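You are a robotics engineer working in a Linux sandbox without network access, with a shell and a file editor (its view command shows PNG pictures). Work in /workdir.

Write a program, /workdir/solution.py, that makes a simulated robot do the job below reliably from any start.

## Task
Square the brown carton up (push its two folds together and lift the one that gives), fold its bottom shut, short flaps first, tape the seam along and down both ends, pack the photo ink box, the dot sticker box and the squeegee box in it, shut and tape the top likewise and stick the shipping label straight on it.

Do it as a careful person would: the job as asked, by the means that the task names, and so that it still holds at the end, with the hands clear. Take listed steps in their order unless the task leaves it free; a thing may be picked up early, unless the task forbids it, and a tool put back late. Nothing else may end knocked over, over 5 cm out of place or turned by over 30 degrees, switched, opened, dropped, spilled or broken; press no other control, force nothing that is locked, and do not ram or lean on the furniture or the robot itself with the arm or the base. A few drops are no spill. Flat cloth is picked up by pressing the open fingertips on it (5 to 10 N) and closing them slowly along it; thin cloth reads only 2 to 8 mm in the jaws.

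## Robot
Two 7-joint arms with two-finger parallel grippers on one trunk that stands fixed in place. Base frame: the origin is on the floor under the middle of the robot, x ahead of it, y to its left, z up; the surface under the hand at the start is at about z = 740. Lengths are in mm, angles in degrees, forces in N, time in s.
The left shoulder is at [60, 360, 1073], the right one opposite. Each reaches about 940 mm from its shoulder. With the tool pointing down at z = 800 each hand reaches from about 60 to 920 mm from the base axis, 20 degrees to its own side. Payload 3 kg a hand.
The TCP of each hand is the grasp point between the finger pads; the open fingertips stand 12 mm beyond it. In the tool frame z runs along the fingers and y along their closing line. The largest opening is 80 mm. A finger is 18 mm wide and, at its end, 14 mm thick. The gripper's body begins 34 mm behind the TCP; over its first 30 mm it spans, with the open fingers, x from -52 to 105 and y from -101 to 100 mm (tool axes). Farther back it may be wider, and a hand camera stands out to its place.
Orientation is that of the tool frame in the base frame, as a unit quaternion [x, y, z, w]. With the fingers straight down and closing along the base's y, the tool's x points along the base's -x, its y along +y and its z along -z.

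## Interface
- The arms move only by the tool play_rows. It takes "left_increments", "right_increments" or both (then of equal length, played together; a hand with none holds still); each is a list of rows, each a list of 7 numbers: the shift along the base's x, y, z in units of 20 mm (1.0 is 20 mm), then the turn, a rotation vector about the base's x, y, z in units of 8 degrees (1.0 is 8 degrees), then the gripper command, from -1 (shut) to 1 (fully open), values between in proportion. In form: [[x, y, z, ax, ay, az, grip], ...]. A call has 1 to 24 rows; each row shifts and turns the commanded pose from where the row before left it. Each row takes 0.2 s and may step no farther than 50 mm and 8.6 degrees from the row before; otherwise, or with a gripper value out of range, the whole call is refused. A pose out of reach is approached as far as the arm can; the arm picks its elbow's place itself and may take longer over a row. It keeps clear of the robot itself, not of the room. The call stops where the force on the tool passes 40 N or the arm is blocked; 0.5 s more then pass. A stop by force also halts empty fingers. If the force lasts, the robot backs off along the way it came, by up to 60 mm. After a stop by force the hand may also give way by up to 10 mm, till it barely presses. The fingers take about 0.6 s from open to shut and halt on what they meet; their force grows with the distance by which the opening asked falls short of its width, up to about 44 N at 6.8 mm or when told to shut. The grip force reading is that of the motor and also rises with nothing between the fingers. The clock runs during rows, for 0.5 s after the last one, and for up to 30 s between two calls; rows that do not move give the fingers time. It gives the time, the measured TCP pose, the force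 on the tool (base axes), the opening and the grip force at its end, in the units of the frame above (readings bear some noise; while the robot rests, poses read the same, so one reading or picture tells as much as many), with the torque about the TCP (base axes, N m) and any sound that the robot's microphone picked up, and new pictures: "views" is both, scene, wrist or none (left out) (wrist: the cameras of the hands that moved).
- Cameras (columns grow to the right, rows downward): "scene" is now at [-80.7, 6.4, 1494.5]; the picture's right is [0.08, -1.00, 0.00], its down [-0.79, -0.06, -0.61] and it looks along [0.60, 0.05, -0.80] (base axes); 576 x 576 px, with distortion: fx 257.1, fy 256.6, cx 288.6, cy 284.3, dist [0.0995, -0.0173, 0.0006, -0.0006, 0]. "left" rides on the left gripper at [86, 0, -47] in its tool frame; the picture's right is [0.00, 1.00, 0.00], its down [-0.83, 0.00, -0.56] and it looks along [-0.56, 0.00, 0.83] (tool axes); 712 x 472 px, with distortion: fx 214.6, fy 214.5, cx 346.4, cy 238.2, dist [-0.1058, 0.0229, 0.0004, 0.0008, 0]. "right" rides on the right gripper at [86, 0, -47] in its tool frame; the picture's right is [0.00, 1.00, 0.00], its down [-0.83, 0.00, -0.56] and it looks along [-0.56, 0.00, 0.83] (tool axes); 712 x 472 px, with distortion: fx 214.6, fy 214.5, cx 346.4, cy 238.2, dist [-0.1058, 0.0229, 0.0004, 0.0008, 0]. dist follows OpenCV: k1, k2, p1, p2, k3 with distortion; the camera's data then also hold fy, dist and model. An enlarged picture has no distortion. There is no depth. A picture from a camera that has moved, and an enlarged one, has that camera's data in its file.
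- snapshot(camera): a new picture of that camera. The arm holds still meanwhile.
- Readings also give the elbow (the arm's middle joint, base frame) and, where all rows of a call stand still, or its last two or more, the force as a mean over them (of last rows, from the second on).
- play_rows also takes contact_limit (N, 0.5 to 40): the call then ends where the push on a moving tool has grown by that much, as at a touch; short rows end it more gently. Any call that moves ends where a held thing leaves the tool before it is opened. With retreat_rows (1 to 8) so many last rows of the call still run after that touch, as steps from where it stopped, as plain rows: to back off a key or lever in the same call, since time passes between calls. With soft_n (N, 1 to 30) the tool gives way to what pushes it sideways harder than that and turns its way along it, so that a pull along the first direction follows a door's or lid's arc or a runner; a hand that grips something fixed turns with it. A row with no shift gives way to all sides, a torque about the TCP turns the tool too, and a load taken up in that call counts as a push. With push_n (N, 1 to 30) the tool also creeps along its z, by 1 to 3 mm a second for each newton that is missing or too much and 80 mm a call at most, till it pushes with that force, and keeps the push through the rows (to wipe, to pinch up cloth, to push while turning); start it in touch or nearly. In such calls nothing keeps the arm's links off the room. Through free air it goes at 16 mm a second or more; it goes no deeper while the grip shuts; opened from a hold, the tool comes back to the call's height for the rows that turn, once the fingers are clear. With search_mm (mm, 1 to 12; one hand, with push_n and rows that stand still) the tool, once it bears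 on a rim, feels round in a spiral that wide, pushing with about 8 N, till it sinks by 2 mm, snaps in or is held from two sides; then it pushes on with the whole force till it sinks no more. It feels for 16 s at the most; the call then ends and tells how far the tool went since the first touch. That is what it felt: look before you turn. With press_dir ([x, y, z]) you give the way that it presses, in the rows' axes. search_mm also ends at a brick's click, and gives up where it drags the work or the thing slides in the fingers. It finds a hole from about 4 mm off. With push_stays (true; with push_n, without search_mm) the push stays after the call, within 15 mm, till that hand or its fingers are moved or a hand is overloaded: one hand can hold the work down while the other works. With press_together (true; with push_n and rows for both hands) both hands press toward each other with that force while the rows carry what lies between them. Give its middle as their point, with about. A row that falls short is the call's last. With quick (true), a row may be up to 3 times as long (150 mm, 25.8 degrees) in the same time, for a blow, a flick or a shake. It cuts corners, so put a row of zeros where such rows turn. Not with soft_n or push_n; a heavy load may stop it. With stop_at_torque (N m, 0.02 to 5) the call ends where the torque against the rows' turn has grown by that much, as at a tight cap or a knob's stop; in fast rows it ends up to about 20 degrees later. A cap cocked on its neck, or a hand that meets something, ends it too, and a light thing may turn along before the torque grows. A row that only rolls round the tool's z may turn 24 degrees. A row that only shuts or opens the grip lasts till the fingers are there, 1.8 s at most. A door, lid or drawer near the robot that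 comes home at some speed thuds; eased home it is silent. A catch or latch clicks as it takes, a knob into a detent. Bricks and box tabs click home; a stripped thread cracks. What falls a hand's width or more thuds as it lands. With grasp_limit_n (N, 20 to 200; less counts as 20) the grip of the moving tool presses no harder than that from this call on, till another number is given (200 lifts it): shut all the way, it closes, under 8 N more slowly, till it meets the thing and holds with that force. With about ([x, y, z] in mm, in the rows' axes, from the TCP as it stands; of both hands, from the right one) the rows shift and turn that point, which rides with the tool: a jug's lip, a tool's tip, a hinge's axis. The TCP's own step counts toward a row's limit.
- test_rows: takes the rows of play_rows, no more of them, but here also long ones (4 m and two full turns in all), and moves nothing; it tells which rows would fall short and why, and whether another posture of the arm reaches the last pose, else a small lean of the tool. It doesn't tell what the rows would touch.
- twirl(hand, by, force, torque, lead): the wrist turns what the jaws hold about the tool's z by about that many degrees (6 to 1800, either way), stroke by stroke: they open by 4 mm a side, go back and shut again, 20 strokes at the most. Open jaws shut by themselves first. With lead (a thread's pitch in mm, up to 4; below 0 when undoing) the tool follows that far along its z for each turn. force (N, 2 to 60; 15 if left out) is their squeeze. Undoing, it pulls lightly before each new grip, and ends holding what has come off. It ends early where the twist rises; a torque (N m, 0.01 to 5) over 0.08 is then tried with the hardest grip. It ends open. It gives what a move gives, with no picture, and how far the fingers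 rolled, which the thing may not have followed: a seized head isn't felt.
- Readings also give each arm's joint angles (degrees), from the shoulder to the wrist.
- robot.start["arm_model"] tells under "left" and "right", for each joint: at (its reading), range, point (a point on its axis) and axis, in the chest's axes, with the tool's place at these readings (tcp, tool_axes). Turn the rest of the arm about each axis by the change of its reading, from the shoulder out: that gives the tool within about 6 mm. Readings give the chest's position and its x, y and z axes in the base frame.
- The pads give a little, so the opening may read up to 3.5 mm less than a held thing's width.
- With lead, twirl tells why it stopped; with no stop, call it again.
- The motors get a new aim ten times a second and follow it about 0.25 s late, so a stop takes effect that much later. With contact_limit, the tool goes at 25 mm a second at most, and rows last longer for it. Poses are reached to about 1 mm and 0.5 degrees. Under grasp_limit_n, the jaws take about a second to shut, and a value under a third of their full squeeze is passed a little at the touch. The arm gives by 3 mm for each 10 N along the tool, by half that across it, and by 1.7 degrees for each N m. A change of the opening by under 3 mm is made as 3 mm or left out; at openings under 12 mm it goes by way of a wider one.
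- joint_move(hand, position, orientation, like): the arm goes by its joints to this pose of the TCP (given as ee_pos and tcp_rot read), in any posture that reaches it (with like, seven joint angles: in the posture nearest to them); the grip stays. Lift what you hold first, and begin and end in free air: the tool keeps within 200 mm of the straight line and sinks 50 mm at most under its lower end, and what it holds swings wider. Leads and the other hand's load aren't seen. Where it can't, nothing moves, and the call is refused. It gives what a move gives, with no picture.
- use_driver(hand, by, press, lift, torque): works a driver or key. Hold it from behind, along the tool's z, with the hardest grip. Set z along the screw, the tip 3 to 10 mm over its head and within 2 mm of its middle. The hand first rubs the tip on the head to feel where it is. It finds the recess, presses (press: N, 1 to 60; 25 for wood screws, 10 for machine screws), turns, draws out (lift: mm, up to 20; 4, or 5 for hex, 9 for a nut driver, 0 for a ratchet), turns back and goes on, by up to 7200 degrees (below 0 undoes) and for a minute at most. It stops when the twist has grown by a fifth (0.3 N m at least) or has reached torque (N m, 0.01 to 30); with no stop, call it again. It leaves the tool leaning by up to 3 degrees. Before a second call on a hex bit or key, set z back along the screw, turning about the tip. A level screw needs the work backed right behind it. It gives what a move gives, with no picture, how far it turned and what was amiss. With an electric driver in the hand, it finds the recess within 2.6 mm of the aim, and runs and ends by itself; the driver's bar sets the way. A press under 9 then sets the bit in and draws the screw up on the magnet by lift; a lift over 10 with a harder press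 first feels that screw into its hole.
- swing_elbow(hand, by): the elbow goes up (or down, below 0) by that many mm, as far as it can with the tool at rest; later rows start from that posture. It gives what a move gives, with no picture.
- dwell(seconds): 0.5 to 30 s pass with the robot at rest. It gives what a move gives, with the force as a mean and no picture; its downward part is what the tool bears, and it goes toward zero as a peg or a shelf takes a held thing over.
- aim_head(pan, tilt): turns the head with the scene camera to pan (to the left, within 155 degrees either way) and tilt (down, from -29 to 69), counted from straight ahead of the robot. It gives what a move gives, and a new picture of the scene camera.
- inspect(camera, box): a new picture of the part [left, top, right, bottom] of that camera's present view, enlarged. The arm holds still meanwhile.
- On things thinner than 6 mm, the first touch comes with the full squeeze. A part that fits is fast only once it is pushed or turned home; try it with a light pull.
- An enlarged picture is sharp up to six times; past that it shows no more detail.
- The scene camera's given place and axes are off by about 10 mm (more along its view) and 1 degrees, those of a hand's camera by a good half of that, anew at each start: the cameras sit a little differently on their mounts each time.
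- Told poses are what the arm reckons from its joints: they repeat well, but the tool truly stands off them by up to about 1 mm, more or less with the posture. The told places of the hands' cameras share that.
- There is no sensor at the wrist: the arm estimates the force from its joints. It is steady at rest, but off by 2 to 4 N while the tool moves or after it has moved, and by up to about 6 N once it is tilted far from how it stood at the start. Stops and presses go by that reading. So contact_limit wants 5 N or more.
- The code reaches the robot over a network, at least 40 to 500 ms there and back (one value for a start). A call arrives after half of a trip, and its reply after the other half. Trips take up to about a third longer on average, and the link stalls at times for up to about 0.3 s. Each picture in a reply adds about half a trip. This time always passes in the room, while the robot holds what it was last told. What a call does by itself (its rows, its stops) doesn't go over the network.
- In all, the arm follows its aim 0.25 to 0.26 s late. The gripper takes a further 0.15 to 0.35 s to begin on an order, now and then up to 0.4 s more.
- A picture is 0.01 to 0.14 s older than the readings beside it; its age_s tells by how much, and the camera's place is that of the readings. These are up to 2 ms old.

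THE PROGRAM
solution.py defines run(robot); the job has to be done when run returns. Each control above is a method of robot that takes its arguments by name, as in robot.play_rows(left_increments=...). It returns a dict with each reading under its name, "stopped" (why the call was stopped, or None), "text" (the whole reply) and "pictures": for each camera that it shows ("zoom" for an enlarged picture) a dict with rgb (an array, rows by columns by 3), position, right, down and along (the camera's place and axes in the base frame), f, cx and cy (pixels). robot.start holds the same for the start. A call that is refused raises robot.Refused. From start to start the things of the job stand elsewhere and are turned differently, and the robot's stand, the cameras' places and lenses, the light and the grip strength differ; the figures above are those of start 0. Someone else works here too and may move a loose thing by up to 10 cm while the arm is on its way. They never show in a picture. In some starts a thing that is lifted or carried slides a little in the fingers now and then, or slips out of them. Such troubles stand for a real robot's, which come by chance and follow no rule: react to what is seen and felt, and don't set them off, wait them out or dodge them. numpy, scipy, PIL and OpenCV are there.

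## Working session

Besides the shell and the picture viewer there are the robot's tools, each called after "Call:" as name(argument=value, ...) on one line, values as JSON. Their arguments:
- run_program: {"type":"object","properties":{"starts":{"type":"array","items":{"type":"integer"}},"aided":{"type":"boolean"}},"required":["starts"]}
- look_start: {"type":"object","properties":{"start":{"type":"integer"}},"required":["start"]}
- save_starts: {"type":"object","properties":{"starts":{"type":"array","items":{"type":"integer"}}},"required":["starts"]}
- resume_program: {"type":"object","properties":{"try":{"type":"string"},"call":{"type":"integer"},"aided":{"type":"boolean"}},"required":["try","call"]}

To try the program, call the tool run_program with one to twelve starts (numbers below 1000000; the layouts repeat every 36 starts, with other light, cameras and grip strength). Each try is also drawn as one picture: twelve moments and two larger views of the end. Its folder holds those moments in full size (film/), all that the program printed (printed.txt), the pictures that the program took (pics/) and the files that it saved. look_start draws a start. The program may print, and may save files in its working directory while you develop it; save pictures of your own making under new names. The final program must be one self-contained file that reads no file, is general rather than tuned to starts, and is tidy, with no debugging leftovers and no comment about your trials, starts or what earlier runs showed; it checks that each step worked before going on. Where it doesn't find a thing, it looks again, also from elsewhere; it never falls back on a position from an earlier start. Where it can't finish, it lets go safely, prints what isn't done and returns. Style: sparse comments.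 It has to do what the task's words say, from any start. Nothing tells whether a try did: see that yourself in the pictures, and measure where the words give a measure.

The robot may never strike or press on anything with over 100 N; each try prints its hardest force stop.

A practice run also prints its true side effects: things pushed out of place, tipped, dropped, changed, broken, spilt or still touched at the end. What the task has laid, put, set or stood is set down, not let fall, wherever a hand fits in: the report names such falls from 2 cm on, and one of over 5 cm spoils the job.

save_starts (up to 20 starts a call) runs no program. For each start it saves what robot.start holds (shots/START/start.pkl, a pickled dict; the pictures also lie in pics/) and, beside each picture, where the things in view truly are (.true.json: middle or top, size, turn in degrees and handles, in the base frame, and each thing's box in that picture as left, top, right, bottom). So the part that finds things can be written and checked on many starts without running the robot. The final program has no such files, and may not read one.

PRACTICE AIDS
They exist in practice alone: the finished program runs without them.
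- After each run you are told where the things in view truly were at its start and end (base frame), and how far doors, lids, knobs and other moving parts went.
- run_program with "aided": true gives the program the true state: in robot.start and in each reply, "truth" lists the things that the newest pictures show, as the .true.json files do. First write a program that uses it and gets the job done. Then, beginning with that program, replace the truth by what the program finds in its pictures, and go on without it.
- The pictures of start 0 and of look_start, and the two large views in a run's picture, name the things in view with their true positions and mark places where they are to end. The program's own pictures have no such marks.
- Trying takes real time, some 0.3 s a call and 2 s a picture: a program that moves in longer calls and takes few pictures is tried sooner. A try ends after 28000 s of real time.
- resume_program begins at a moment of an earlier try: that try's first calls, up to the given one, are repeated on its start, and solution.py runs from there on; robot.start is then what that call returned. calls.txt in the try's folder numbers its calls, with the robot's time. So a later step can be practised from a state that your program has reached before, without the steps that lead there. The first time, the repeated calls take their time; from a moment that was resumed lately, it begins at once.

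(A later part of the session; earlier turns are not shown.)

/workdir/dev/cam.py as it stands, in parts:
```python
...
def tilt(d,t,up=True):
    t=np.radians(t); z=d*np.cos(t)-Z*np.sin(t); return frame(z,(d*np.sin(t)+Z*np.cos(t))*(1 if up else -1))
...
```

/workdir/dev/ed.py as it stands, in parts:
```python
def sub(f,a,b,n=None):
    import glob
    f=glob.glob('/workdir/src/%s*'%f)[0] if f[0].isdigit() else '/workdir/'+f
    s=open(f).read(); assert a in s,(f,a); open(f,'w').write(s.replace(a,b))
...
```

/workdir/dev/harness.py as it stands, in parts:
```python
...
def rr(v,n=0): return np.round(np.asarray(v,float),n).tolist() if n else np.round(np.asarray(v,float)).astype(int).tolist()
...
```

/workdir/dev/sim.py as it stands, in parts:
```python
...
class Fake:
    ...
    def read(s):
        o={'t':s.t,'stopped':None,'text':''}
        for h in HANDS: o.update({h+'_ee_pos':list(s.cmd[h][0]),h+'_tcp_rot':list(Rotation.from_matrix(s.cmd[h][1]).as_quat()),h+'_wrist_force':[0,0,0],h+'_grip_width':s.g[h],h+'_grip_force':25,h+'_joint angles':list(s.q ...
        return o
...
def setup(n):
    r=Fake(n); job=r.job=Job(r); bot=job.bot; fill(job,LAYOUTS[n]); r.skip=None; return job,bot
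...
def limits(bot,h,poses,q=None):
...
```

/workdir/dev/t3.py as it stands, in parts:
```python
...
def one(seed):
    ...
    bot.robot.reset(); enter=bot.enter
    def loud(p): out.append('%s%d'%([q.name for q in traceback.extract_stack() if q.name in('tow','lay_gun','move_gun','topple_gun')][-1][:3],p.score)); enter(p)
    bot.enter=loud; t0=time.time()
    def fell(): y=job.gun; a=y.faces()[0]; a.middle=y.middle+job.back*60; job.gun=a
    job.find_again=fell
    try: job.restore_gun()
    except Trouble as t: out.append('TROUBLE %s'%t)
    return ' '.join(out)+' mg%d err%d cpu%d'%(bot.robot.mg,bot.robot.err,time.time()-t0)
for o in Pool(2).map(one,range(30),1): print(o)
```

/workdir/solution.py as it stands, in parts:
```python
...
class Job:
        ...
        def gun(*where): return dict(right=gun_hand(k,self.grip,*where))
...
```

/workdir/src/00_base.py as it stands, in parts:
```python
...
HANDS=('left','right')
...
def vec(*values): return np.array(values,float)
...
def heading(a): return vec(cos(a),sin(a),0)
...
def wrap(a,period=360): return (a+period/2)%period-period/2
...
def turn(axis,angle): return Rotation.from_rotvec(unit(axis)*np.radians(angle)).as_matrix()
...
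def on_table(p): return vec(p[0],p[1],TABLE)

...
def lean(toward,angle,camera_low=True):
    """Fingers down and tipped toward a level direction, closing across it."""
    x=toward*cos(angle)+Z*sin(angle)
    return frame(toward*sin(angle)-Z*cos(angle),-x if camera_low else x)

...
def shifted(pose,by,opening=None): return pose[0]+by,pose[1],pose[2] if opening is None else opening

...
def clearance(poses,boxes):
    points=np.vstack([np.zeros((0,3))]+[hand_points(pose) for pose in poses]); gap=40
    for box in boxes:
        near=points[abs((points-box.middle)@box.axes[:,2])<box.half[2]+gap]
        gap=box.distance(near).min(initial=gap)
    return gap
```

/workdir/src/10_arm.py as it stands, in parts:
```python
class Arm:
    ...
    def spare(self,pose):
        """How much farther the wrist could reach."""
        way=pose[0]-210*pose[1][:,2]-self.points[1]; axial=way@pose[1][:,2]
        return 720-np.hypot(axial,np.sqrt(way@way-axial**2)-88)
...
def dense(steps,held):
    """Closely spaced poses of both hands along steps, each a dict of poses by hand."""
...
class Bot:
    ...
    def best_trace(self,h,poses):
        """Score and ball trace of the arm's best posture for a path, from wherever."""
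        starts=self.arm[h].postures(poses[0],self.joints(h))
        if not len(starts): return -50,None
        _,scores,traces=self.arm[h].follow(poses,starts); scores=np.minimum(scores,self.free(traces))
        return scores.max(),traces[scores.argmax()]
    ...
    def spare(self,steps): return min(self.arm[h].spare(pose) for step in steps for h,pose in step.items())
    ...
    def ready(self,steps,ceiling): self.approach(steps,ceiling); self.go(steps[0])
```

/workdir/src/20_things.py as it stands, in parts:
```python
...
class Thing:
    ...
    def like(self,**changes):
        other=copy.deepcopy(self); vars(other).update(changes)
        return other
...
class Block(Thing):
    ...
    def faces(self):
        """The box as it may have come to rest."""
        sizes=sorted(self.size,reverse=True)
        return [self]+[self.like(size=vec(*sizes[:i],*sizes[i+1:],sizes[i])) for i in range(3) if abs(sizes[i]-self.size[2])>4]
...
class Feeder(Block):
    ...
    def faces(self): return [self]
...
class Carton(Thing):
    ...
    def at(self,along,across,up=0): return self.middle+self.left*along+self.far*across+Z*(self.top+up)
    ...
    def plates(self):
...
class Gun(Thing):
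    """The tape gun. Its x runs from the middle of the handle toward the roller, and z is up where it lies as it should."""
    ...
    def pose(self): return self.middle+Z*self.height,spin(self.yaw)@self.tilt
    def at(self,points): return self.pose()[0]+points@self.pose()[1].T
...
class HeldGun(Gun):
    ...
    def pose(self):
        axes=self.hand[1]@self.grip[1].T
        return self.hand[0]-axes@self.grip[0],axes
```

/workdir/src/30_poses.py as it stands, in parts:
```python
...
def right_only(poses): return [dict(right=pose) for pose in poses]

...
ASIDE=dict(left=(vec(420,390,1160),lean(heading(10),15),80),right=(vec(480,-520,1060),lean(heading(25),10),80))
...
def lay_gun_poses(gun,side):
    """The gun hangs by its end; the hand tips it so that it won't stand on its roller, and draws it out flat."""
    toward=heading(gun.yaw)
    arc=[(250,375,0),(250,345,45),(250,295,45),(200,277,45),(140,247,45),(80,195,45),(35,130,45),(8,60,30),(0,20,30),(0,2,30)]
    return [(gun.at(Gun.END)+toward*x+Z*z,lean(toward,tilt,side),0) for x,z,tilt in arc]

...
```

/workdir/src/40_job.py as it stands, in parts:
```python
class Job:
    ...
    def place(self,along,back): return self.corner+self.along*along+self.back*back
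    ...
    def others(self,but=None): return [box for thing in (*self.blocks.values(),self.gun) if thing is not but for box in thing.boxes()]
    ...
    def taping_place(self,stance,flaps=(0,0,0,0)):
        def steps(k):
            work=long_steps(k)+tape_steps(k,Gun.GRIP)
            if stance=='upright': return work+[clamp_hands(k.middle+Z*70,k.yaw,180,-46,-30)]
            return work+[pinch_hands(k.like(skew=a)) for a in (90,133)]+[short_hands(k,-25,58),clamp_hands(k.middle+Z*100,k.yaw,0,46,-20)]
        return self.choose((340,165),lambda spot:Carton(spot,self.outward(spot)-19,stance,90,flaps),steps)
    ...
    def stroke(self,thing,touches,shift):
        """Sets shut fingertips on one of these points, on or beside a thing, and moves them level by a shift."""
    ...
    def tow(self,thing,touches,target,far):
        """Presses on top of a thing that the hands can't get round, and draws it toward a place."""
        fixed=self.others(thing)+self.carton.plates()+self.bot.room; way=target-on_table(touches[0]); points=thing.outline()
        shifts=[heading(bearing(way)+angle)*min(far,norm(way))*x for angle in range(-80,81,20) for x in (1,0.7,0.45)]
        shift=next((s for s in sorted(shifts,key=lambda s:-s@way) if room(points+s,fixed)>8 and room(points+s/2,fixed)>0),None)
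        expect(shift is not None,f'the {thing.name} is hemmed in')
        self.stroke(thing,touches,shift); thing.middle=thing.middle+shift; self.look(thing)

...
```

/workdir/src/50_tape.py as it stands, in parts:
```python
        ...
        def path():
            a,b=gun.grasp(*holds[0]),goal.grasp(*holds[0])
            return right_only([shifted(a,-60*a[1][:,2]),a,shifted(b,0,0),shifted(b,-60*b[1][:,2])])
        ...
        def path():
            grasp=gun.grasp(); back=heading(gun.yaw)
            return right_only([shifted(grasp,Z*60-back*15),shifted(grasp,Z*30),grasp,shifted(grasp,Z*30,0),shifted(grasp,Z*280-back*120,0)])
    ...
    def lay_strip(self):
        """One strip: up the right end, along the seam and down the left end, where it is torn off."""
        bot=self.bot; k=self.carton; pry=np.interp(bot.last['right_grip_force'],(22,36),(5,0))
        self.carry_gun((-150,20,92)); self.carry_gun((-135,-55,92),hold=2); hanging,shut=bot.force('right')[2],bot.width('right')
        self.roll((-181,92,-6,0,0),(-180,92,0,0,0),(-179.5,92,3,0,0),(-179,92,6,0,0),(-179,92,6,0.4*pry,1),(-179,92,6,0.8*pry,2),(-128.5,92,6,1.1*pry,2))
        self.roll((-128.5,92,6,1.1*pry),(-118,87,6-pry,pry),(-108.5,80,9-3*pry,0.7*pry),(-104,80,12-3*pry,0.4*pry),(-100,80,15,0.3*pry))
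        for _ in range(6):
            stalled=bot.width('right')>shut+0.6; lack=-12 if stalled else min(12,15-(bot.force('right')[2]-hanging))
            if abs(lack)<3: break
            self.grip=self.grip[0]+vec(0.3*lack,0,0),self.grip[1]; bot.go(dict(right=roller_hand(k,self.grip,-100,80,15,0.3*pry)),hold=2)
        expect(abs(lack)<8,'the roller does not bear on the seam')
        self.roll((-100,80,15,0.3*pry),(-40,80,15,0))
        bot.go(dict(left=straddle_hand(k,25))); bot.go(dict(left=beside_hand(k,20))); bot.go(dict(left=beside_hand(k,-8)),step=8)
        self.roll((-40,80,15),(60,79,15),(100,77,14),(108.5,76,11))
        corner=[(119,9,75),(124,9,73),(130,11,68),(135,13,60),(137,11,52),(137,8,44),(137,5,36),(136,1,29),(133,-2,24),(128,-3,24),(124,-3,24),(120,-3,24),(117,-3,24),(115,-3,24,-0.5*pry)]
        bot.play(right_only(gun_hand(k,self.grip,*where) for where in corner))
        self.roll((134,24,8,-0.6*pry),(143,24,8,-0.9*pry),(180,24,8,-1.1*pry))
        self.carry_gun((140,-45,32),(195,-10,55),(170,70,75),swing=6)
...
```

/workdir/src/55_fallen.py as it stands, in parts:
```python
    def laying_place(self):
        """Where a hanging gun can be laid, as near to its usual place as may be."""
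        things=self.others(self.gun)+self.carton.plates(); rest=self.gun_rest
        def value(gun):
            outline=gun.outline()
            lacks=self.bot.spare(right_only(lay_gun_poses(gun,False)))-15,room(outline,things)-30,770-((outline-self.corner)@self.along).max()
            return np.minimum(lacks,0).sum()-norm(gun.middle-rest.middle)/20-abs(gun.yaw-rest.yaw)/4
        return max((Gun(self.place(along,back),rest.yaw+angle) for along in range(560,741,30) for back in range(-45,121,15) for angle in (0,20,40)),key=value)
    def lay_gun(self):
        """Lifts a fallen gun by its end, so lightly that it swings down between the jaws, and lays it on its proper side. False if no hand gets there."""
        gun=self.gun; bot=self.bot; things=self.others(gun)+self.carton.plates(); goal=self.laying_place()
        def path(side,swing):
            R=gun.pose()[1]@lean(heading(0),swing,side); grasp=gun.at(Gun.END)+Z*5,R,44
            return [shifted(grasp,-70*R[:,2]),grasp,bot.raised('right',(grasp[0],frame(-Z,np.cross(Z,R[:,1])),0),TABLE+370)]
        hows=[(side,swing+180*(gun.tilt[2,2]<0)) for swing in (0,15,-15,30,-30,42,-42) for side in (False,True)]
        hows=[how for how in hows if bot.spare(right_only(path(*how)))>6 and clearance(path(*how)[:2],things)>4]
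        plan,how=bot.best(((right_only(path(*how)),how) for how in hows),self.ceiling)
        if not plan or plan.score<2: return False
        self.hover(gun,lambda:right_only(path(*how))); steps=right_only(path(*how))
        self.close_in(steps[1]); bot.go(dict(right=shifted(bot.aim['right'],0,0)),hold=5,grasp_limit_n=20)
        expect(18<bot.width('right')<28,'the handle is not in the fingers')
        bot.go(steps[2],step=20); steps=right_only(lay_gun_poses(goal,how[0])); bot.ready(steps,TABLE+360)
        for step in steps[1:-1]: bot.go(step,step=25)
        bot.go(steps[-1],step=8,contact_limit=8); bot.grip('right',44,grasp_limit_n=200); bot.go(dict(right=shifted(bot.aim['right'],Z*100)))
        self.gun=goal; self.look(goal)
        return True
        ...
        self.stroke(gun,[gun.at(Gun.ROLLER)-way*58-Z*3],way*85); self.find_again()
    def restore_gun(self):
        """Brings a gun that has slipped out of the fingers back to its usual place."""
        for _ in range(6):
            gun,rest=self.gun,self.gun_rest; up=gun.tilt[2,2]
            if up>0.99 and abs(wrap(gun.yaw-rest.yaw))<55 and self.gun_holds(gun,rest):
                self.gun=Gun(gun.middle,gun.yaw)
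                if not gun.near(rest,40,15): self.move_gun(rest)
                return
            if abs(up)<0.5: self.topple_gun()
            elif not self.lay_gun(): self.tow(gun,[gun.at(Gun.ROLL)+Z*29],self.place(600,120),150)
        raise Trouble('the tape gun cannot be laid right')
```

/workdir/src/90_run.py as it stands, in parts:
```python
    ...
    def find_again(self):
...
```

```bash
cd /workdir && export OMP_NUM_THREADS=1 OPENBLAS_NUM_THREADS=1 && cat dev/sim.py && cat dev/harness.py | head -80 && time python3 dev/t3.py
```

```text
import glob,sys,os
exec(compile(''.join(open(f).read() for f in sorted(glob.glob('/workdir/src/*.py')))+open('/workdir/dev/harness.py').read(),'all','exec'))
LAYOUTS=json.load(open('/workdir/dev/layouts.json'))
np.set_printoptions(precision=1,suppress=True,linewidth=200)
class Fake:
    class Refused(Exception): pass
    def __init__(s,n):
        s.start=pickle.load(open('/workdir/shots/%d/start.pkl'%n,'rb')); s.arm={h:Arm(s.start['arm_model'][h],np.array(s.start['chest position']),SIDE[h]) for h in HANDS}
        s.q={h:np.array(s.start[h+'_joint angles'])[None] for h in HANDS}; s.g={h:80 for h in HANDS}; s.t=0
        s.cmd={h:[x[0] for x in s.arm[h].forward(s.q[h])[:2]] for h in HANDS}; s.start=dict(s.start,**s.read()); s.job=None; s.reset()
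    def reset(s): s.mg=99; s.gap=99; s.err=0; s.near=(99,''); s.jm=0; s.scores=[]
    def read(s):
        o={'t':s.t,'stopped':None,'text':''}
        for h in HANDS: o.update({h+'_ee_pos':list(s.cmd[h][0]),h+'_tcp_rot':list(Rotation.from_matrix(s.cmd[h][1]).as_quat()),h+'_wrist_force':[0,0,0],h+'_grip_width':s.g[h],h+'_grip_force':25,h+'_joint angles':list(s.q[h][0])})
        return o
    def play_rows(s,**kw):
        rows={h:np.array(kw[h+'_increments']) for h in HANDS if h+'_increments' in kw}; n=len(next(iter(rows.values())))
        for i in range(n):
            for h in rows:
                r=rows[h][i]; assert norm(r[:3])<=2.5 and norm(r[3:6])<=8.6/8,'step %s'%r
                p,R=s.cmd[h]; s.cmd[h]=p+r[:3]*20,Rotation.from_rotvec(np.radians(r[3:6]*8)).as_matrix()@R; s.g[h]=(r[6]+1)*40
                s.q[h],e,st=s.arm[h].solve(s.cmd[h],s.q[h],3); s.err=max(s.err,e[0]); s.mg=min(s.mg,s.arm[h].comfort(s.q[h],st)[0])
                if (i%2 or i==n-1) and s.cmd[h][0][2]<960:
                    P=hand_points((*s.cmd[h],s.g[h])); s.near=min(s.near,(P[-len(PALM):,2].min()-TABLE,h[0]+'table'))
                    for b in s.job.blocks.values():
                        if b.name!=s.skip and norm(b.middle-s.cmd[h][0])<260: s.near=min(s.near,(b.box().distance(P).min(),h[0]+b.name[:3]))
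                    if s.skip!='gun' and h=='right': s.near=min(s.near,(min(b.distance(P).min() for b in s.job.gun.boxes()),'gun'))
            s.t+=0.2
            if i%2 or i==n-1: s.gap=min(s.gap,apart(*[s.arm[h].balls(s.arm[h].forward(s.q[h])) for h in HANDS])*1.5+10)
        s.t+=0.8; return s.read()
    def joint_move(s,hand,position,orientation,like):
        s.q[hand]=np.array(like)[None]; s.cmd[hand]=vec(*position),Rotation.from_quat(orientation).as_matrix(); s.t+=4; s.jm+=1; return s.read()
Eye=lambda bot:None
Job.stays=Job.look=Job.shows_inside=lambda *a:True
Job.look_at_grip=lambda s:None
class Blind:
    def __getattr__(s,k): return lambda *a,**kw:[]
Eye=lambda bot:Blind()
def locate(thing,views): return Match(thing,100,100,0,np.zeros(3))
def fake(n,steps=None,verbose=True):
    r=Fake(n); job=r.job=Job(r); bot=job.bot; fill(job,LAYOUTS[n%36]); out=[]
    enter=bot.enter
    def loud(plan):
        r.scores.append('%.0f'%plan.score+('' if plan.score>=2.5 else '(%.0f,%.0f)'%tuple(w.score for w in plan.ways.values()))); plan.score=max(plan.score,0); enter(plan)
    bot.enter=loud; pick=job.pick; restage=job.restage; rake=job.tow
    def picking(h,block,*a): r.skip=block.name; pick(h,block,*a)
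    def restaging(block,k): r.scores.append('(re:'+block.name[:3]); restage(block,k)
    def raking(block,*t): r.skip=block.name; a=block.middle; rake(block,*t); r.scores.append('(rake%s'%rr([(block.middle-a)@job.along,(block.middle-a)@job.back]))
    job.pick=picking; job.restage=restaging; job.tow=raking; job.taped=type('S',(set,),dict(remove=lambda s,x:None))()
    globals()['expect']=lambda c,why:c or 'fingers' in why or 'bear' in why or r.scores.append('(FAIL '+why)
    for name in steps or STEPS:
        r.reset(); r.skip='gun' if 'gun' in name or name=='tape' else None; t0=time.time()
        try: getattr(job,name)()
        except Exception as e: out.append('%s ABORT %r'%(name,e)); verbose and traceback.print_exc(); break
        bad=r.mg<4 or r.gap<10 or r.err>5 or r.near[0]<(-2 if name=='open_up' else 3) or any('(' in x and x!='2(' and not(name=='flare' and x[:2]=='2(') for x in r.scores)
        line='%s[%s m%.0f g%.0f e%.0f %s%.0f j%d]'%(name,' '.join(r.scores),r.mg,r.gap,r.err,r.near[1],r.near[0],r.jm)
        if verbose: print('%s t%.0f cpu%.1f'%(line,r.t,time.time()-t0),rr(r.q['left'][0]),rr(r.q['right'][0]))
        if bad: out.append(line)
        if name in ('drag','stand','square','flip','slide') and os.environ.get('AT'): d=job.carton.middle-job.corner; out.append('%s%d,%d,%d'%(name[:2],d@job.along,d@job.back,job.carton.yaw))
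    return out,job
def setup(n):
    r=Fake(n); job=r.job=Job(r); bot=job.bot; fill(job,LAYOUTS[n]); r.skip=None; return job,bot
def revive(run,n):
    S=pickle.load(open('/workdir/runs/%s/step%03d.pkl'%(run,n),'rb')); job,bot=setup(0); r=bot.robot; L=S['last']
    job.__dict__.update(thaw(S['job'])); furnish(job); bot.arm['right'].load=S['load']
    for h in HANDS: r.q[h]=np.array(L[h+'_joint angles'])[None]; r.cmd[h]=[x[0] for x in r.arm[h].forward(r.q[h])[:2]]; r.g[h]=L[h+'_grip_width']
    bot.last=r.read(); bot.aim={h:bot.pose(h)[:2]+S['aim'][h][2:] for h in HANDS}; return job,bot
def limits(bot,h,poses,q=None):
    arm=bot.arm[h]
    if q is None:
        Q=arm.postures(poses[0],bot.joints(h)); _,sc,tr=arm.follow(poses,Q); q=Q[np.minimum(sc,bot.free(tr)).argmax()]
    q=q[None]; w={}
    for i,p in enumerate(poses):
        q,e,st=arm.solve(p,q,2); el=st[2][0,3]; m=np.minimum(q-arm.low,arm.high-q)[0]
        for k,v in [('q%d'%(j+1),m[j]) for j in range(7)]+[('elz',(el[2]-930)/5),('pole',(norm(el[:2]-(-110,0))-160)/3),('room',bot.free(arm.balls(st)[:,None])[0]),('err',99 if e[0]<5 else -50)]:
            w[k]=min(w.get(k,(999,)),(v,i))
    return ' '.join('%s:%.0f@%d%%'%(k,v,100*i/len(poses)) for k,(v,i) in sorted(w.items(),key=lambda x:x[1])[:3] if v<25)
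NAMES='l3 l3 l3 l4 l4 l4 l5 l5 l5b l5b l6 l6 l7 l7 l7 h h h h cam blk'.split()
def pair(a,b):
    d=(norm(a[:,:,None]-b[:,None])-Arm.RADII[:,None]-Arm.RADII)[:,:-4,:-4]; i,j,k=np.unravel_index(d.argmin(),d.shape)
    return '%.0f@%d%%:%s-%s'%(d.min(),100*i/len(a),NAMES[j],NAMES[k])
if __name__=='__main__' and 'LIB' not in globals():
    if len(sys.argv)==2: fake(int(sys.argv[1]))
    else:
        from multiprocessing import Pool
        ns=list(range(36)) if sys.argv[1]=='all' else [int(a) for a in sys.argv[1].split(',')]
        def one(n): return fake(n,STEPS[:int(sys.argv[2])+1],False)[0]
        for n,o in zip(ns,Pool(2).map(one,ns,1)): print(n,rr(LAYOUTS[n]['corner'][:2]),*o)

import json,pickle,time,copy,traceback
T00=time.time()
def note(*a):
    with open('dev.txt','a') as f: print(*a,file=f)
def rr(v,n=0): return np.round(np.asarray(v,float),n).tolist() if n else np.round(np.asarray(v,float)).astype(int).tolist()
def things(r):
    t=r.get('truth',[]); t=t['things'] if isinstance(t,dict) else t
    return {x['name']:x for x in t}
class Count:
    def __init__(s,r,n): s.r=r; s.n=n; s.start=r.start; s.Refused=r.Refused; s.truth={}; s.fresh={}
    def __getattr__(s,k):
        f=getattr(s.r,k)
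        def g(**kw):
            try: x=f(**kw)
            except s.Refused as e: note(s.n,k,'REFUSED',e); raise
            s.n+=1; s.fresh.update(things(x) if x.get('pictures') else {})
            if 'left_ee_pos' in x:
                hs=[h for h in HANDS if h+'_increments' in kw or kw.get('hand')==h]
                who=[q.name+':%d'%q.lineno for q in traceback.extract_stack() if q.name in STAGE_NAMES][-1:]
                note(s.n,k[:4],'t%.0f'%x['t'],*who,*['%s%s e%s F%s M%s w%.1f q%s'%(h[0],rr(x[h+'_ee_pos']),rr(x[h+'_ee_pos']-(vec(*kw['position']) if 'position' in kw else s.bot.aim[h][0]),1),rr(x[h+'_wrist_force']),rr(x[h+'_torque'],2),x[h+'_grip_width'],rr(x[h+'_joint angles'])) for h in hs],x.get('heard',''),x['stopped'] or '')
            return x
        return g
def true_carton(T,k):
    """Best effort reading of the truth into a copy of the carton."""
    k=copy.deepcopy(k); g=lambda n:T.get('brown carton '+n); c=T.get('brown carton')
    if g('left wall'): k.skew=g('left wall')['now']
    elif g('back wall'): k.skew=180-g('back wall')['now']
    sk=k.skew
    if c: k.yaw+=wrap(c['yaw']-k.yaw,180)
    u,v=-k.left,k.far
    if k.stance=='lying':
        if c: k.middle=on_table(c['centre'])
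        return k
    sg=1 if k.stance=='inverted' else -1
    if sg<0: k.skew=180-sk
    side=75*(u*cos(k.skew)+v*sin(k.skew))+1.75*v; est=[]
    if c: est.append(on_table(c['centre'])+sg*side)
    if g('back wall'): est.append(on_table(g('back wall')['centre'])-sg*side)
    if est: k.middle=np.mean(est,0)
    end='bottom' if sg>0 else 'top'
    for i,n in enumerate(('left','right','back','front') if sg>0 else ('left','right','front','back')):
        if g('%s %s flap'%(n,end)): k.flaps[i]=g('%s %s flap'%(n,end))['now']
    return k
def say(k): return '%s %s yaw%.1f sk%.0f %s'%(k.stance[:3],rr(k.middle[:2],1),k.yaw,k.skew,rr(k.flaps))
def fill(job,L):
    job.corner=vec(*L['corner']); job.along,job.back=heading(-45),heading(45); job.carton=Carton(L['carton'],L['carton'][2])
    for n,a in zip(SIZES,('ink','dot','squeegee','feeder')): job.blocks[n]=(Feeder if a=='feeder' else Block)(n,L[a],L[a][2])
    job.gun=Gun(job.corner+vec(622,-399,0),50); furnish(job)
def furnish(job):
    keep=table_corner; globals()['table_corner']=lambda v:(job.corner,bearing(job.along)); job.find_table(None); globals()['table_corner']=keep
def true_thing(T,x):
    if isinstance(x,Carton): return true_carton(T,x)
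    x=x.like(); t=T.get('red tape gun' if isinstance(x,Gun) else 'shipping label' if isinstance(x,Label) else x.name)
    if t: x.middle=vec(*t['centre']) if isinstance(x,Label) else on_table(t['handles'][0] if isinstance(x,Gun) else t['centre']); x.yaw+=wrap(t['yaw']-x.yaw,x.PERIOD); x.tilt=t['tilt']; return x
STEPS=['drag','tidy','open_up','stand','square','fold_short','fold_long','take_gun','tape','park_gun','check_tape','flip','flare','pack_all','fold_short','slide_top','fold_long','take_gun','tape','park_gun','check_tape','label','return_gun']
FINE=set(STEPS)-{'pack_all','slide_top'}|{'pack','survey','recover','slide'}
STAGE_NAMES=FINE|{'pick','move_gun','restage','roll','stroke','set_down','let_go','tour','lay_gun','lay_strip'}
def pack_all(job):
    for name in ITEMS: job.pack(name)
Job.pack_all=pack_all
Job.slide_top=lambda j:j.slide(j.taping_place('upright',j.carton.flaps))
def project(pic,P):
    P=np.asarray(P,float); d=P-np.array(pic['position']); w=d@np.array(pic['along'])
    x,y=d@np.array(pic['right'])/w,d@np.array(pic['down'])/w
    k1,k2=pic.get('dist',np.zeros(5))[:2]; r=x*x+y*y; g=1+k1*r+k2*r*r
    return np.stack([pic['f']*x*g+pic['cx'],pic['f']*y*g+pic['cy']],-1)
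def thaw(v):
    if isinstance(v,dict) and '_c' in v: c=globals()[v['_c']]; o=c.__new__(c); o.__dict__.update(copy.deepcopy({a:b for a,b in v.items() if a!='_c'})); return o
    return {a:thaw(b) for a,b in v.items()} if isinstance(v,dict) else v
def freeze(v):
    if isinstance(v,Thing): return dict(copy.deepcopy(v.__dict__),_c=type(v).__name__)
    return {a:freeze(b) for a,b in v.items()} if isinstance(v,dict) else v
def stage(): return ([q.name for q in traceback.extract_stack() if q.name in STAGE_NAMES] or ['?'])[-1]
def versus(T,x):
    if not T or isinstance(x,HeldGun): return ''
    t=true_thing(T,x)
    if t is None: return 'no truth'
    e='err%s %.1f'%(rr(((x.middle-t.middle)@spin(t.yaw))[:2],1),wrap(x.yaw-t.yaw,180))
    return e+(' sk%.0f fl%s tilt%s'%(x.skew-t.skew,rr(x.flaps-t.flaps),T.get('brown carton',{}).get('tilt')) if isinstance(x,Carton) else ' tilt%s'%t.tilt)
0 A roll[625, 59] yaw229: lay19 lay-50 TROUBLE no posture fits the move mg31 err0 cpu2
1 B roll[788, 80] yaw145: tow18 lay18 lay10 mov19 mg10 err0 cpu6
2 E roll[632, 221] yaw140: top17 tow20 lay10 lay10 mov19 mg10 err0 cpu6
3 A roll[617, 218] yaw196: tow19 lay15 lay4 mov19 mg4 err0 cpu5
4 B roll[683, 255] yaw115: tow18 lay19 lay4 mov20 mg4 err0 cpu6
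5 E roll[754, 158] yaw289: top19 lay20 lay9 mov20 mg9 err0 cpu4
6 A roll[642, 128] yaw166: tow20 tow20 tow20 tow20 tow20 tow20 TROUBLE the tape gun cannot be laid right mg22 err0 cpu15
7 B roll[775, 213] yaw135: tow17 lay20 lay-50 TROUBLE no posture fits the move mg22 err0 cpu4
8 E roll[797, 117] yaw82: top20 tow17 mov19 mg19 err0 cpu6
9 A roll[629, 177] yaw110: tow18 tow20 tow20 tow20 tow20 tow20 TROUBLE the tape gun cannot be laid right mg19 err0 cpu15
10 B roll[683, 79] yaw53: lay20 lay-50 TROUBLE no posture fits the move mg32 err0 cpu3
11 E roll[680, 176] yaw136: top20 tow18 lay14 lay10 mov19 mg10 err0 cpu8
12 A roll[787, 90] yaw134: tow18 tow18 tow20 tow20 tow20 tow20 TROUBLE the tape gun cannot be laid right mg18 err0 cpu15
13 B roll[765, 220] yaw189: tow17 lay14 lay6 mov20 mg7 err0 cpu7
14 E roll[647, 198] yaw155: top20 tow19 tow20 tow20 tow20 tow20 TROUBLE the tape gun cannot be laid right mg19 err0 cpu16
15 A roll[756, 122] yaw249: lay17 lay-50 TROUBLE no posture fits the move mg17 err0 cpu2
16 B roll[663, 70] yaw117: lay18 lay-50 TROUBLE no posture fits the move mg28 err0 cpu2
17 E roll[599, 167] yaw168: top20 tow20 lay20 lay-50 TROUBLE no posture fits the move mg20 err0 cpu5
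18 A roll[732, 109] yaw122: tow20 lay19 lay-50 TROUBLE no posture fits the move mg19 err0 cpu6
19 B roll[782, 108] yaw123: tow19 lay20 lay-50 TROUBLE no posture fits the move mg22 err0 cpu6
20 E roll[671, 76] yaw100: top20 tow20 tow20 tow20 tow20 tow20 TROUBLE the tape gun cannot be laid right mg22 err0 cpu13
21 A roll[705, 199] yaw145: tow17 tow20 tow20 tow20 tow20 tow20 TROUBLE the tape gun cannot be laid right mg23 err0 cpu15
22 B roll[608, 69] yaw93: lay20 lay9 mov20 mg9 err0 cpu6
23 E roll[714, 77] yaw151: top20 tow19 tow20 tow20 tow20 tow20 TROUBLE the tape gun cannot be laid right mg21 err0 cpu12
24 A roll[657, 171] yaw175: tow18 tow20 tow20 tow20 tow20 tow20 TROUBLE the tape gun cannot be laid right mg19 err0 cpu16
25 B roll[560, 95] yaw57: lay20 lay7 mov18 mg7 err0 cpu3
26 E roll[616, 64] yaw77: top20 mov16 mg16 err0 cpu1
27 A roll[635, 75] yaw172: lay18 lay4 mov20 mg4 err0 cpu5
28 B roll[772, 211] yaw98: TROUBLE the tape gun is out of reach mg99 err0 cpu0
29 E roll[682, 159] yaw123: top20 tow18 lay11 lay7 mov20 mg7 err0 cpu5
real	2m29.432s
user	4m43.177s
sys	0m5.978s
```

```bash
cd /workdir && export OMP_NUM_THREADS=1 OPENBLAS_NUM_THREADS=1 && cat > dev/t4.py <<'EOF'
LIB=1; exec(open('/workdir/dev/sim.py').read())
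job,bot=setup(9); job.carton=job.taping_place('upright',[90]*4); rest=job.gun_rest=job.gun.like()
print(rr(bot.arm['right'].low),rr(bot.arm['right'].high))
for h in HANDS: bot.ready([ASIDE],job.ceiling)
goal=job.laying_place(); d=goal.middle-job.corner; print(d@job.along,d@job.back,goal.yaw)
for yaw in (30,50,70,90):
  for side in (False,True):
    g=goal.like(yaw=yaw); P=dense(right_only(lay_gun_poses(g,side)),bot.aim)['right']; print(yaw,side,rr(bot.best_trace('right',P)[0]),limits(bot,'right',P))
for yaw in (110,135,160,180):
  for al,ba in ((600,120),(560,60),(620,40)):
    g=job.gun.like(yaw=yaw); g.middle=g.middle+(job.place(al,ba)-g.at(Gun.ROLL))*(1,1,0); o=[]
    things=job.others(job.gun)+job.carton.plates()
    for swing in (0,-15,-30,-42):
      for side in (False,True):
        R=g.pose()[1]@lean(heading(0),swing,side); grasp=g.at(Gun.END)+Z*5,R,44; P=[shifted(grasp,-70*R[:,2]),grasp]
        o.append('%d%s:s%d c%d'%(swing,'FT'[side],bot.spare(right_only(P)),clearance(P,things)))
    print(yaw,al,ba,*o)
EOF
python3 dev/t4.py; grep -n "class Feeder" -A14 src/20_things.py; grep -n "ASIDE=" -A2 src/30_poses.py
```

```text
[-159, -94, -159, 11, -159, -28, -204] [159, 94, 159, 169, 159, 174, 114]
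650.0 -29.999999999999886 90
37:class Feeder(Block):
38-    PERIOD=360
39-    def faces(self): return [self]
40-    def parts(self):
41-        back=heading(self.yaw+90); body=Box(self.middle+back*4.5+Z*36.7,spin(self.yaw),(59.3,53.5,36.7))
42-        return [('dark',body.corners())]+Label(self.middle-back*25.8+Z*LABEL_HEIGHT,self.yaw).parts()
43-
44-class Carton(Thing):
45-    """Lying, its middle is that of the wall it lies on. The flaps are the upper ones: left, right, far, near."""
46-    name='carton'
47-    SPREAD=vec(30,30,10,8,4,4,4,4)
48-    PERIOD=180
49-    def __init__(self,middle,yaw,stance='lying',skew=2,flaps=(0,0,0,0)): self.middle,self.yaw,self.stance,self.skew,self.flaps=on_table(middle),yaw,stance,skew,vec(*flaps)
50-    @property
51-    def left(self): return -heading(self.yaw)
10:ASIDE=dict(left=(vec(420,390,1160),lean(heading(10),15),80),right=(vec(480,-520,1060),lean(heading(25),10),80))
11-
12-def drag_hands(k,z): return dict(left=(k.middle+k.left*55+Z*z,lean(-k.left,8),0),right=(k.middle-k.left*180+Z*z,lean(k.left,0,False),0))Traceback (most recent call last):
  File "/workdir/dev/t4.py", line 8, in <module>
    g=goal.like(yaw=yaw); P=dense(right_only(lay_gun_poses(g,side)),bot.aim)['right']; print(yaw,side,rr(bot.best_trace('right',P)[0]),limits(bot,'right',P))
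                                                                                                                                       ~~~~~~^^^^^^^^^^^^^^^
  File "<string>", line 71, in limits
ValueError: attempt to get argmax of an empty sequence
```

```bash
cd /workdir && export OMP_NUM_THREADS=1 OPENBLAS_NUM_THREADS=1 && python3 - <<'EOF'
s=open('dev/t4.py').read()
s=s.replace("print(yaw,side,rr(bot.best_trace('right',P)[0]),limits(bot,'right',P))","sc=bot.best_trace('right',P); print(yaw,side,rr(sc[0]),limits(bot,'right',P) if sc[1] is not None else '',[int(bot.arm['right'].spare(p)) for p in lay_gun_poses(g,side)],rr(P[0][0]))")
open('dev/t4.py','w').write(s)
EOF
python3 dev/t4.py
```

```text
[-159, -94, -159, 11, -159, -28, -204] [159, 94, 159, 169, 159, 174, 114]
650.0 -29.999999999999886 90
30 False -50  [-148, -9, -1, 39, 88, 133, 161, 152, 150, 145] [968, -398, 1144]
30 True -50  [-148, -9, -1, 39, 88, 133, 161, 152, 150, 145] [968, -398, 1144]
50 False -50  [-102, 11, 20, 49, 81, 110, 125, 117, 114, 110] [921, -342, 1144]
50 True -50  [-102, 11, 20, 49, 81, 110, 125, 117, 114, 110] [921, -342, 1144]
70 False -50  [-44, 33, 43, 56, 68, 76, 75, 74, 69, 66] [857, -305, 1144]
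70 True -50  [-44, 33, 43, 56, 68, 76, 75, 74, 69, 66] [857, -305, 1144]
90 False 19 q7:15@0% q2:24@95% [20, 51, 63, 58, 49, 36, 21, 28, 21, 18] [785, -292, 1144]
90 True 19 q2:20@95% [20, 51, 63, 58, 49, 36, 21, 28, 21, 18] [785, -292, 1144]
110 600 120 0F:s-88 c40 0T:s-88 c40 -15F:s-65 c40 -15T:s-65 c40 -30F:s-48 c40 -30T:s-48 c40 -42F:s-41 c40 -42T:s-41 c40
110 560 60 0F:s-21 c40 0T:s-21 c40 -15F:s2 c40 -15T:s2 c40 -30F:s18 c40 -30T:s18 c40 -42F:s26 c40 -42T:s26 c40
110 620 40 0F:s-61 c40 0T:s-61 c40 -15F:s-35 c40 -15T:s-35 c40 -30F:s-16 c40 -30T:s-16 c40 -42F:s-6 c40 -42T:s-6 c40
135 600 120 0F:s-135 c40 0T:s-135 c40 -15F:s-98 c40 -15T:s-98 c40 -30F:s-71 c40 -30T:s-71 c40 -42F:s-57 c40 -42T:s-57 c40
135 560 60 0F:s-67 c40 0T:s-67 c40 -15F:s-30 c40 -15T:s-30 c40 -30F:s-2 c40 -30T:s-2 c40 -42F:s10 c40 -42T:s10 c40
135 620 40 0F:s-104 c40 0T:s-104 c40 -15F:s-65 c40 -15T:s-65 c40 -30F:s-36 c40 -30T:s-36 c40 -42F:s-22 c40 -42T:s-22 c40
160 600 120 0F:s-159 c40 0T:s-159 c40 -15F:s-114 c40 -15T:s-114 c40 -30F:s-81 c40 -30T:s-81 c40 -42F:s-66 c40 -42T:s-66 c40
160 560 60 0F:s-90 c40 0T:s-90 c40 -15F:s-45 c40 -15T:s-45 c40 -30F:s-13 c40 -30T:s-13 c40 -42F:s1 c40 -42T:s1 c40
160 620 40 0F:s-122 c40 0T:s-122 c40 -15F:s-77 c40 -15T:s-77 c40 -30F:s-44 c40 -30T:s-44 c40 -42F:s-29 c40 -42T:s-29 c40
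180 600 120 0F:s-160 c40 0T:s-160 c40 -15F:s-113 c40 -15T:s-113 c40 -30F:s-79 c40 -30T:s-79 c40 -42F:s-64 c40 -42T:s-64 c40
180 560 60 0F:s-89 c40 0T:s-89 c40 -15F:s-42 c40 -15T:s-42 c40 -30F:s-9 c40 -30T:s-9 c40 -42F:s3 c40 -42T:s3 c40
180 620 40 0F:s-119 c40 0T:s-119 c40 -15F:s-72 c40 -15T:s-72 c40 -30F:s-38 c40 -30T:s-38 c40 -42F:s-24 c40 -42T:s-24 c40
```

```bash
cd /workdir && export OMP_NUM_THREADS=1 OPENBLAS_NUM_THREADS=1 && cat dev/ed.py && python3 - <<'EOF'
import sys; sys.path.insert(0,'dev')
from ed import *
sub('30','arc=[(250,375,0),','arc=[(100,375,0),')
sub('55','''        def path(side,swing):
            R=gun.pose()[1]@lean(heading(0),swing,side); grasp''','''        def path(side,swing,roll):
            R=gun.pose()[1]@turn(heading(0),roll)@lean(heading(0),swing,side); grasp''')
sub('55','''        hows=[(side,swing+180*(gun.tilt[2,2]<0)) for swing in (0,15,-15,30,-30,42,-42) for side in (False,True)]''',
'''        hows=[(side,swing+180*(gun.tilt[2,2]<0),roll) for roll in (0,15,-15) for swing in (0,15,-15,30,-30,42,-42) for side in (False,True)]''')
sub('55','''    def restore_gun(self):''','''    def turn_gun(self):
        """Pushes the roller aside, so that the handle comes round toward the robot."""
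        gun=self.gun; way=heading(gun.yaw+90*np.sign(wrap(self.gun_rest.yaw-gun.yaw)))
        self.stroke(gun,[on_table(gun.at(Gun.ROLLER))+Z*38-way*far for far in (50,70)],way*170); self.find_again()
    def restore_gun(self):''')
sub('55','''        for _ in range(6):
            gun,rest''','''        towed=False
        for _ in range(9):
            gun,rest''')
sub('55','''            elif not self.lay_gun(): self.tow(gun,[gun.at(Gun.ROLL)+Z*29],self.place(600,120),150)''',
'''            elif self.lay_gun(): continue
            elif towed and abs(wrap(gun.yaw-rest.yaw))>30: self.turn_gun(); towed=False
            else: self.tow(gun,[gun.at(Gun.ROLL)+Z*29-self.along*x for x in (0,22,42)],self.place(580,85),180); towed=True''')
s=open('dev/t3.py').read()
s=s.replace("'topple_gun')]","'topple_gun','turn_gun')]")
s=s.replace("    def fell(): y=job.gun; a=y.faces()[0]; a.middle=y.middle+job.back*60; job.gun=a\n","""    def fell():
        y=job.gun
        if abs(y.tilt[2,2])<0.5: a=y.faces()[seed//3%2]; a.middle=y.middle+job.back*60; job.gun=a
        else: p=y.at(vec(75,0,0)); y.yaw+=40*np.sign(wrap(50-y.yaw)); y.middle=y.middle+(p-y.at(vec(75,0,0)))
""")
open('dev/t3.py','w').write(s)
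EOF
time python3 dev/t3.py
```

```text
def sub(f,a,b,n=None):
    import glob
    f=glob.glob('/workdir/src/%s*'%f)[0] if f[0].isdigit() else '/workdir/'+f
    s=open(f).read(); assert a in s,(f,a); open(f,'w').write(s.replace(a,b))
def between(f,a,b,new):
    import glob
    f=glob.glob('/workdir/src/%s*'%f)[0] if f[0].isdigit() else '/workdir/'+f
    s=open(f).read(); i=s.index(a); j=s.index(b,i+1) if b else len(s); open(f,'w').write(s[:i]+new+s[j:])
0 A roll[625, 59] yaw229: lay19 lay11 mov20 mg11 err0 cpu4
1 B roll[788, 80] yaw145: tow18 lay20 lay14 mov19 mg14 err0 cpu7
2 E roll[632, 221] yaw140: top17 tow20 lay20 lay14 mov19 mg14 err0 cpu8
3 A roll[617, 218] yaw196: tow19 lay20 lay4 mov20 mg4 err0 cpu6
4 B roll[683, 255] yaw115: tow18 lay20 lay5 mov19 mg5 err0 cpu5
5 E roll[754, 158] yaw289: top19 lay20 lay12 mov20 mg12 err0 cpu4
6 A roll[642, 128] yaw166: tow18 lay4 lay20 mov19 mg4 err0 cpu8
7 B roll[775, 213] yaw135: tow18 lay16 lay11 mov20 mg11 err0 cpu5
8 E roll[797, 117] yaw82: top20 tow17 mov20 mg23 err0 cpu5
9 A roll[629, 177] yaw110: tow17 lay15 lay10 mov19 mg10 err0 cpu8
10 B roll[683, 79] yaw53: lay20 lay7 mov19 mg7 err0 cpu4
11 E roll[680, 176] yaw136: top20 tow18 lay20 lay13 mov19 mg13 err0 cpu6
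12 A roll[787, 90] yaw134: tow17 lay16 lay13 mov19 mg13 err0 cpu6
13 B roll[765, 220] yaw189: tow17 lay18 lay8 mov20 mg9 err0 cpu6
14 E roll[647, 198] yaw155: top20 tow19 lay11 lay10 mov19 mg10 err0 cpu8
15 A roll[756, 122] yaw249: lay17 lay11 mov20 mg11 err0 cpu2
16 B roll[663, 70] yaw117: lay18 lay11 mov20 mg11 err0 cpu3
17 E roll[599, 167] yaw168: top20 tow20 lay19 lay9 mov20 mg10 err0 cpu5
18 A roll[732, 109] yaw122: tow19 lay20 lay4 mov19 mg4 err0 cpu8
19 B roll[782, 108] yaw123: tow18 lay20 lay4 mov19 mg4 err0 cpu7
20 E roll[671, 76] yaw100: top20 tow19 lay10 lay12 mov19 mg10 err0 cpu9
21 A roll[705, 199] yaw145: tow17 lay18 lay13 mov19 mg13 err0 cpu7
22 B roll[608, 69] yaw93: lay20 lay12 mov20 mg12 err0 cpu5
23 E roll[714, 77] yaw151: top20 tow18 lay19 lay13 mov19 mg13 err0 cpu7
24 A roll[657, 171] yaw175: tow17 TROUBLE the tape gun is out of reach mg17 err0 cpu4
25 B roll[560, 95] yaw57: lay20 lay13 mov19 mg13 err0 cpu3
26 E roll[616, 64] yaw77: top20 mov16 mg16 err0 cpu2
27 A roll[635, 75] yaw172: lay18 lay9 mov19 mg9 err0 cpu3
28 B roll[772, 211] yaw98: tow10 lay18 lay13 mov19 mg10 err0 cpu7
29 E roll[682, 159] yaw123: top20 tow18 lay20 lay8 mov19 mg9 err0 cpu8
real	2m4.645s
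user	3m56.747s
sys	0m4.093s
```

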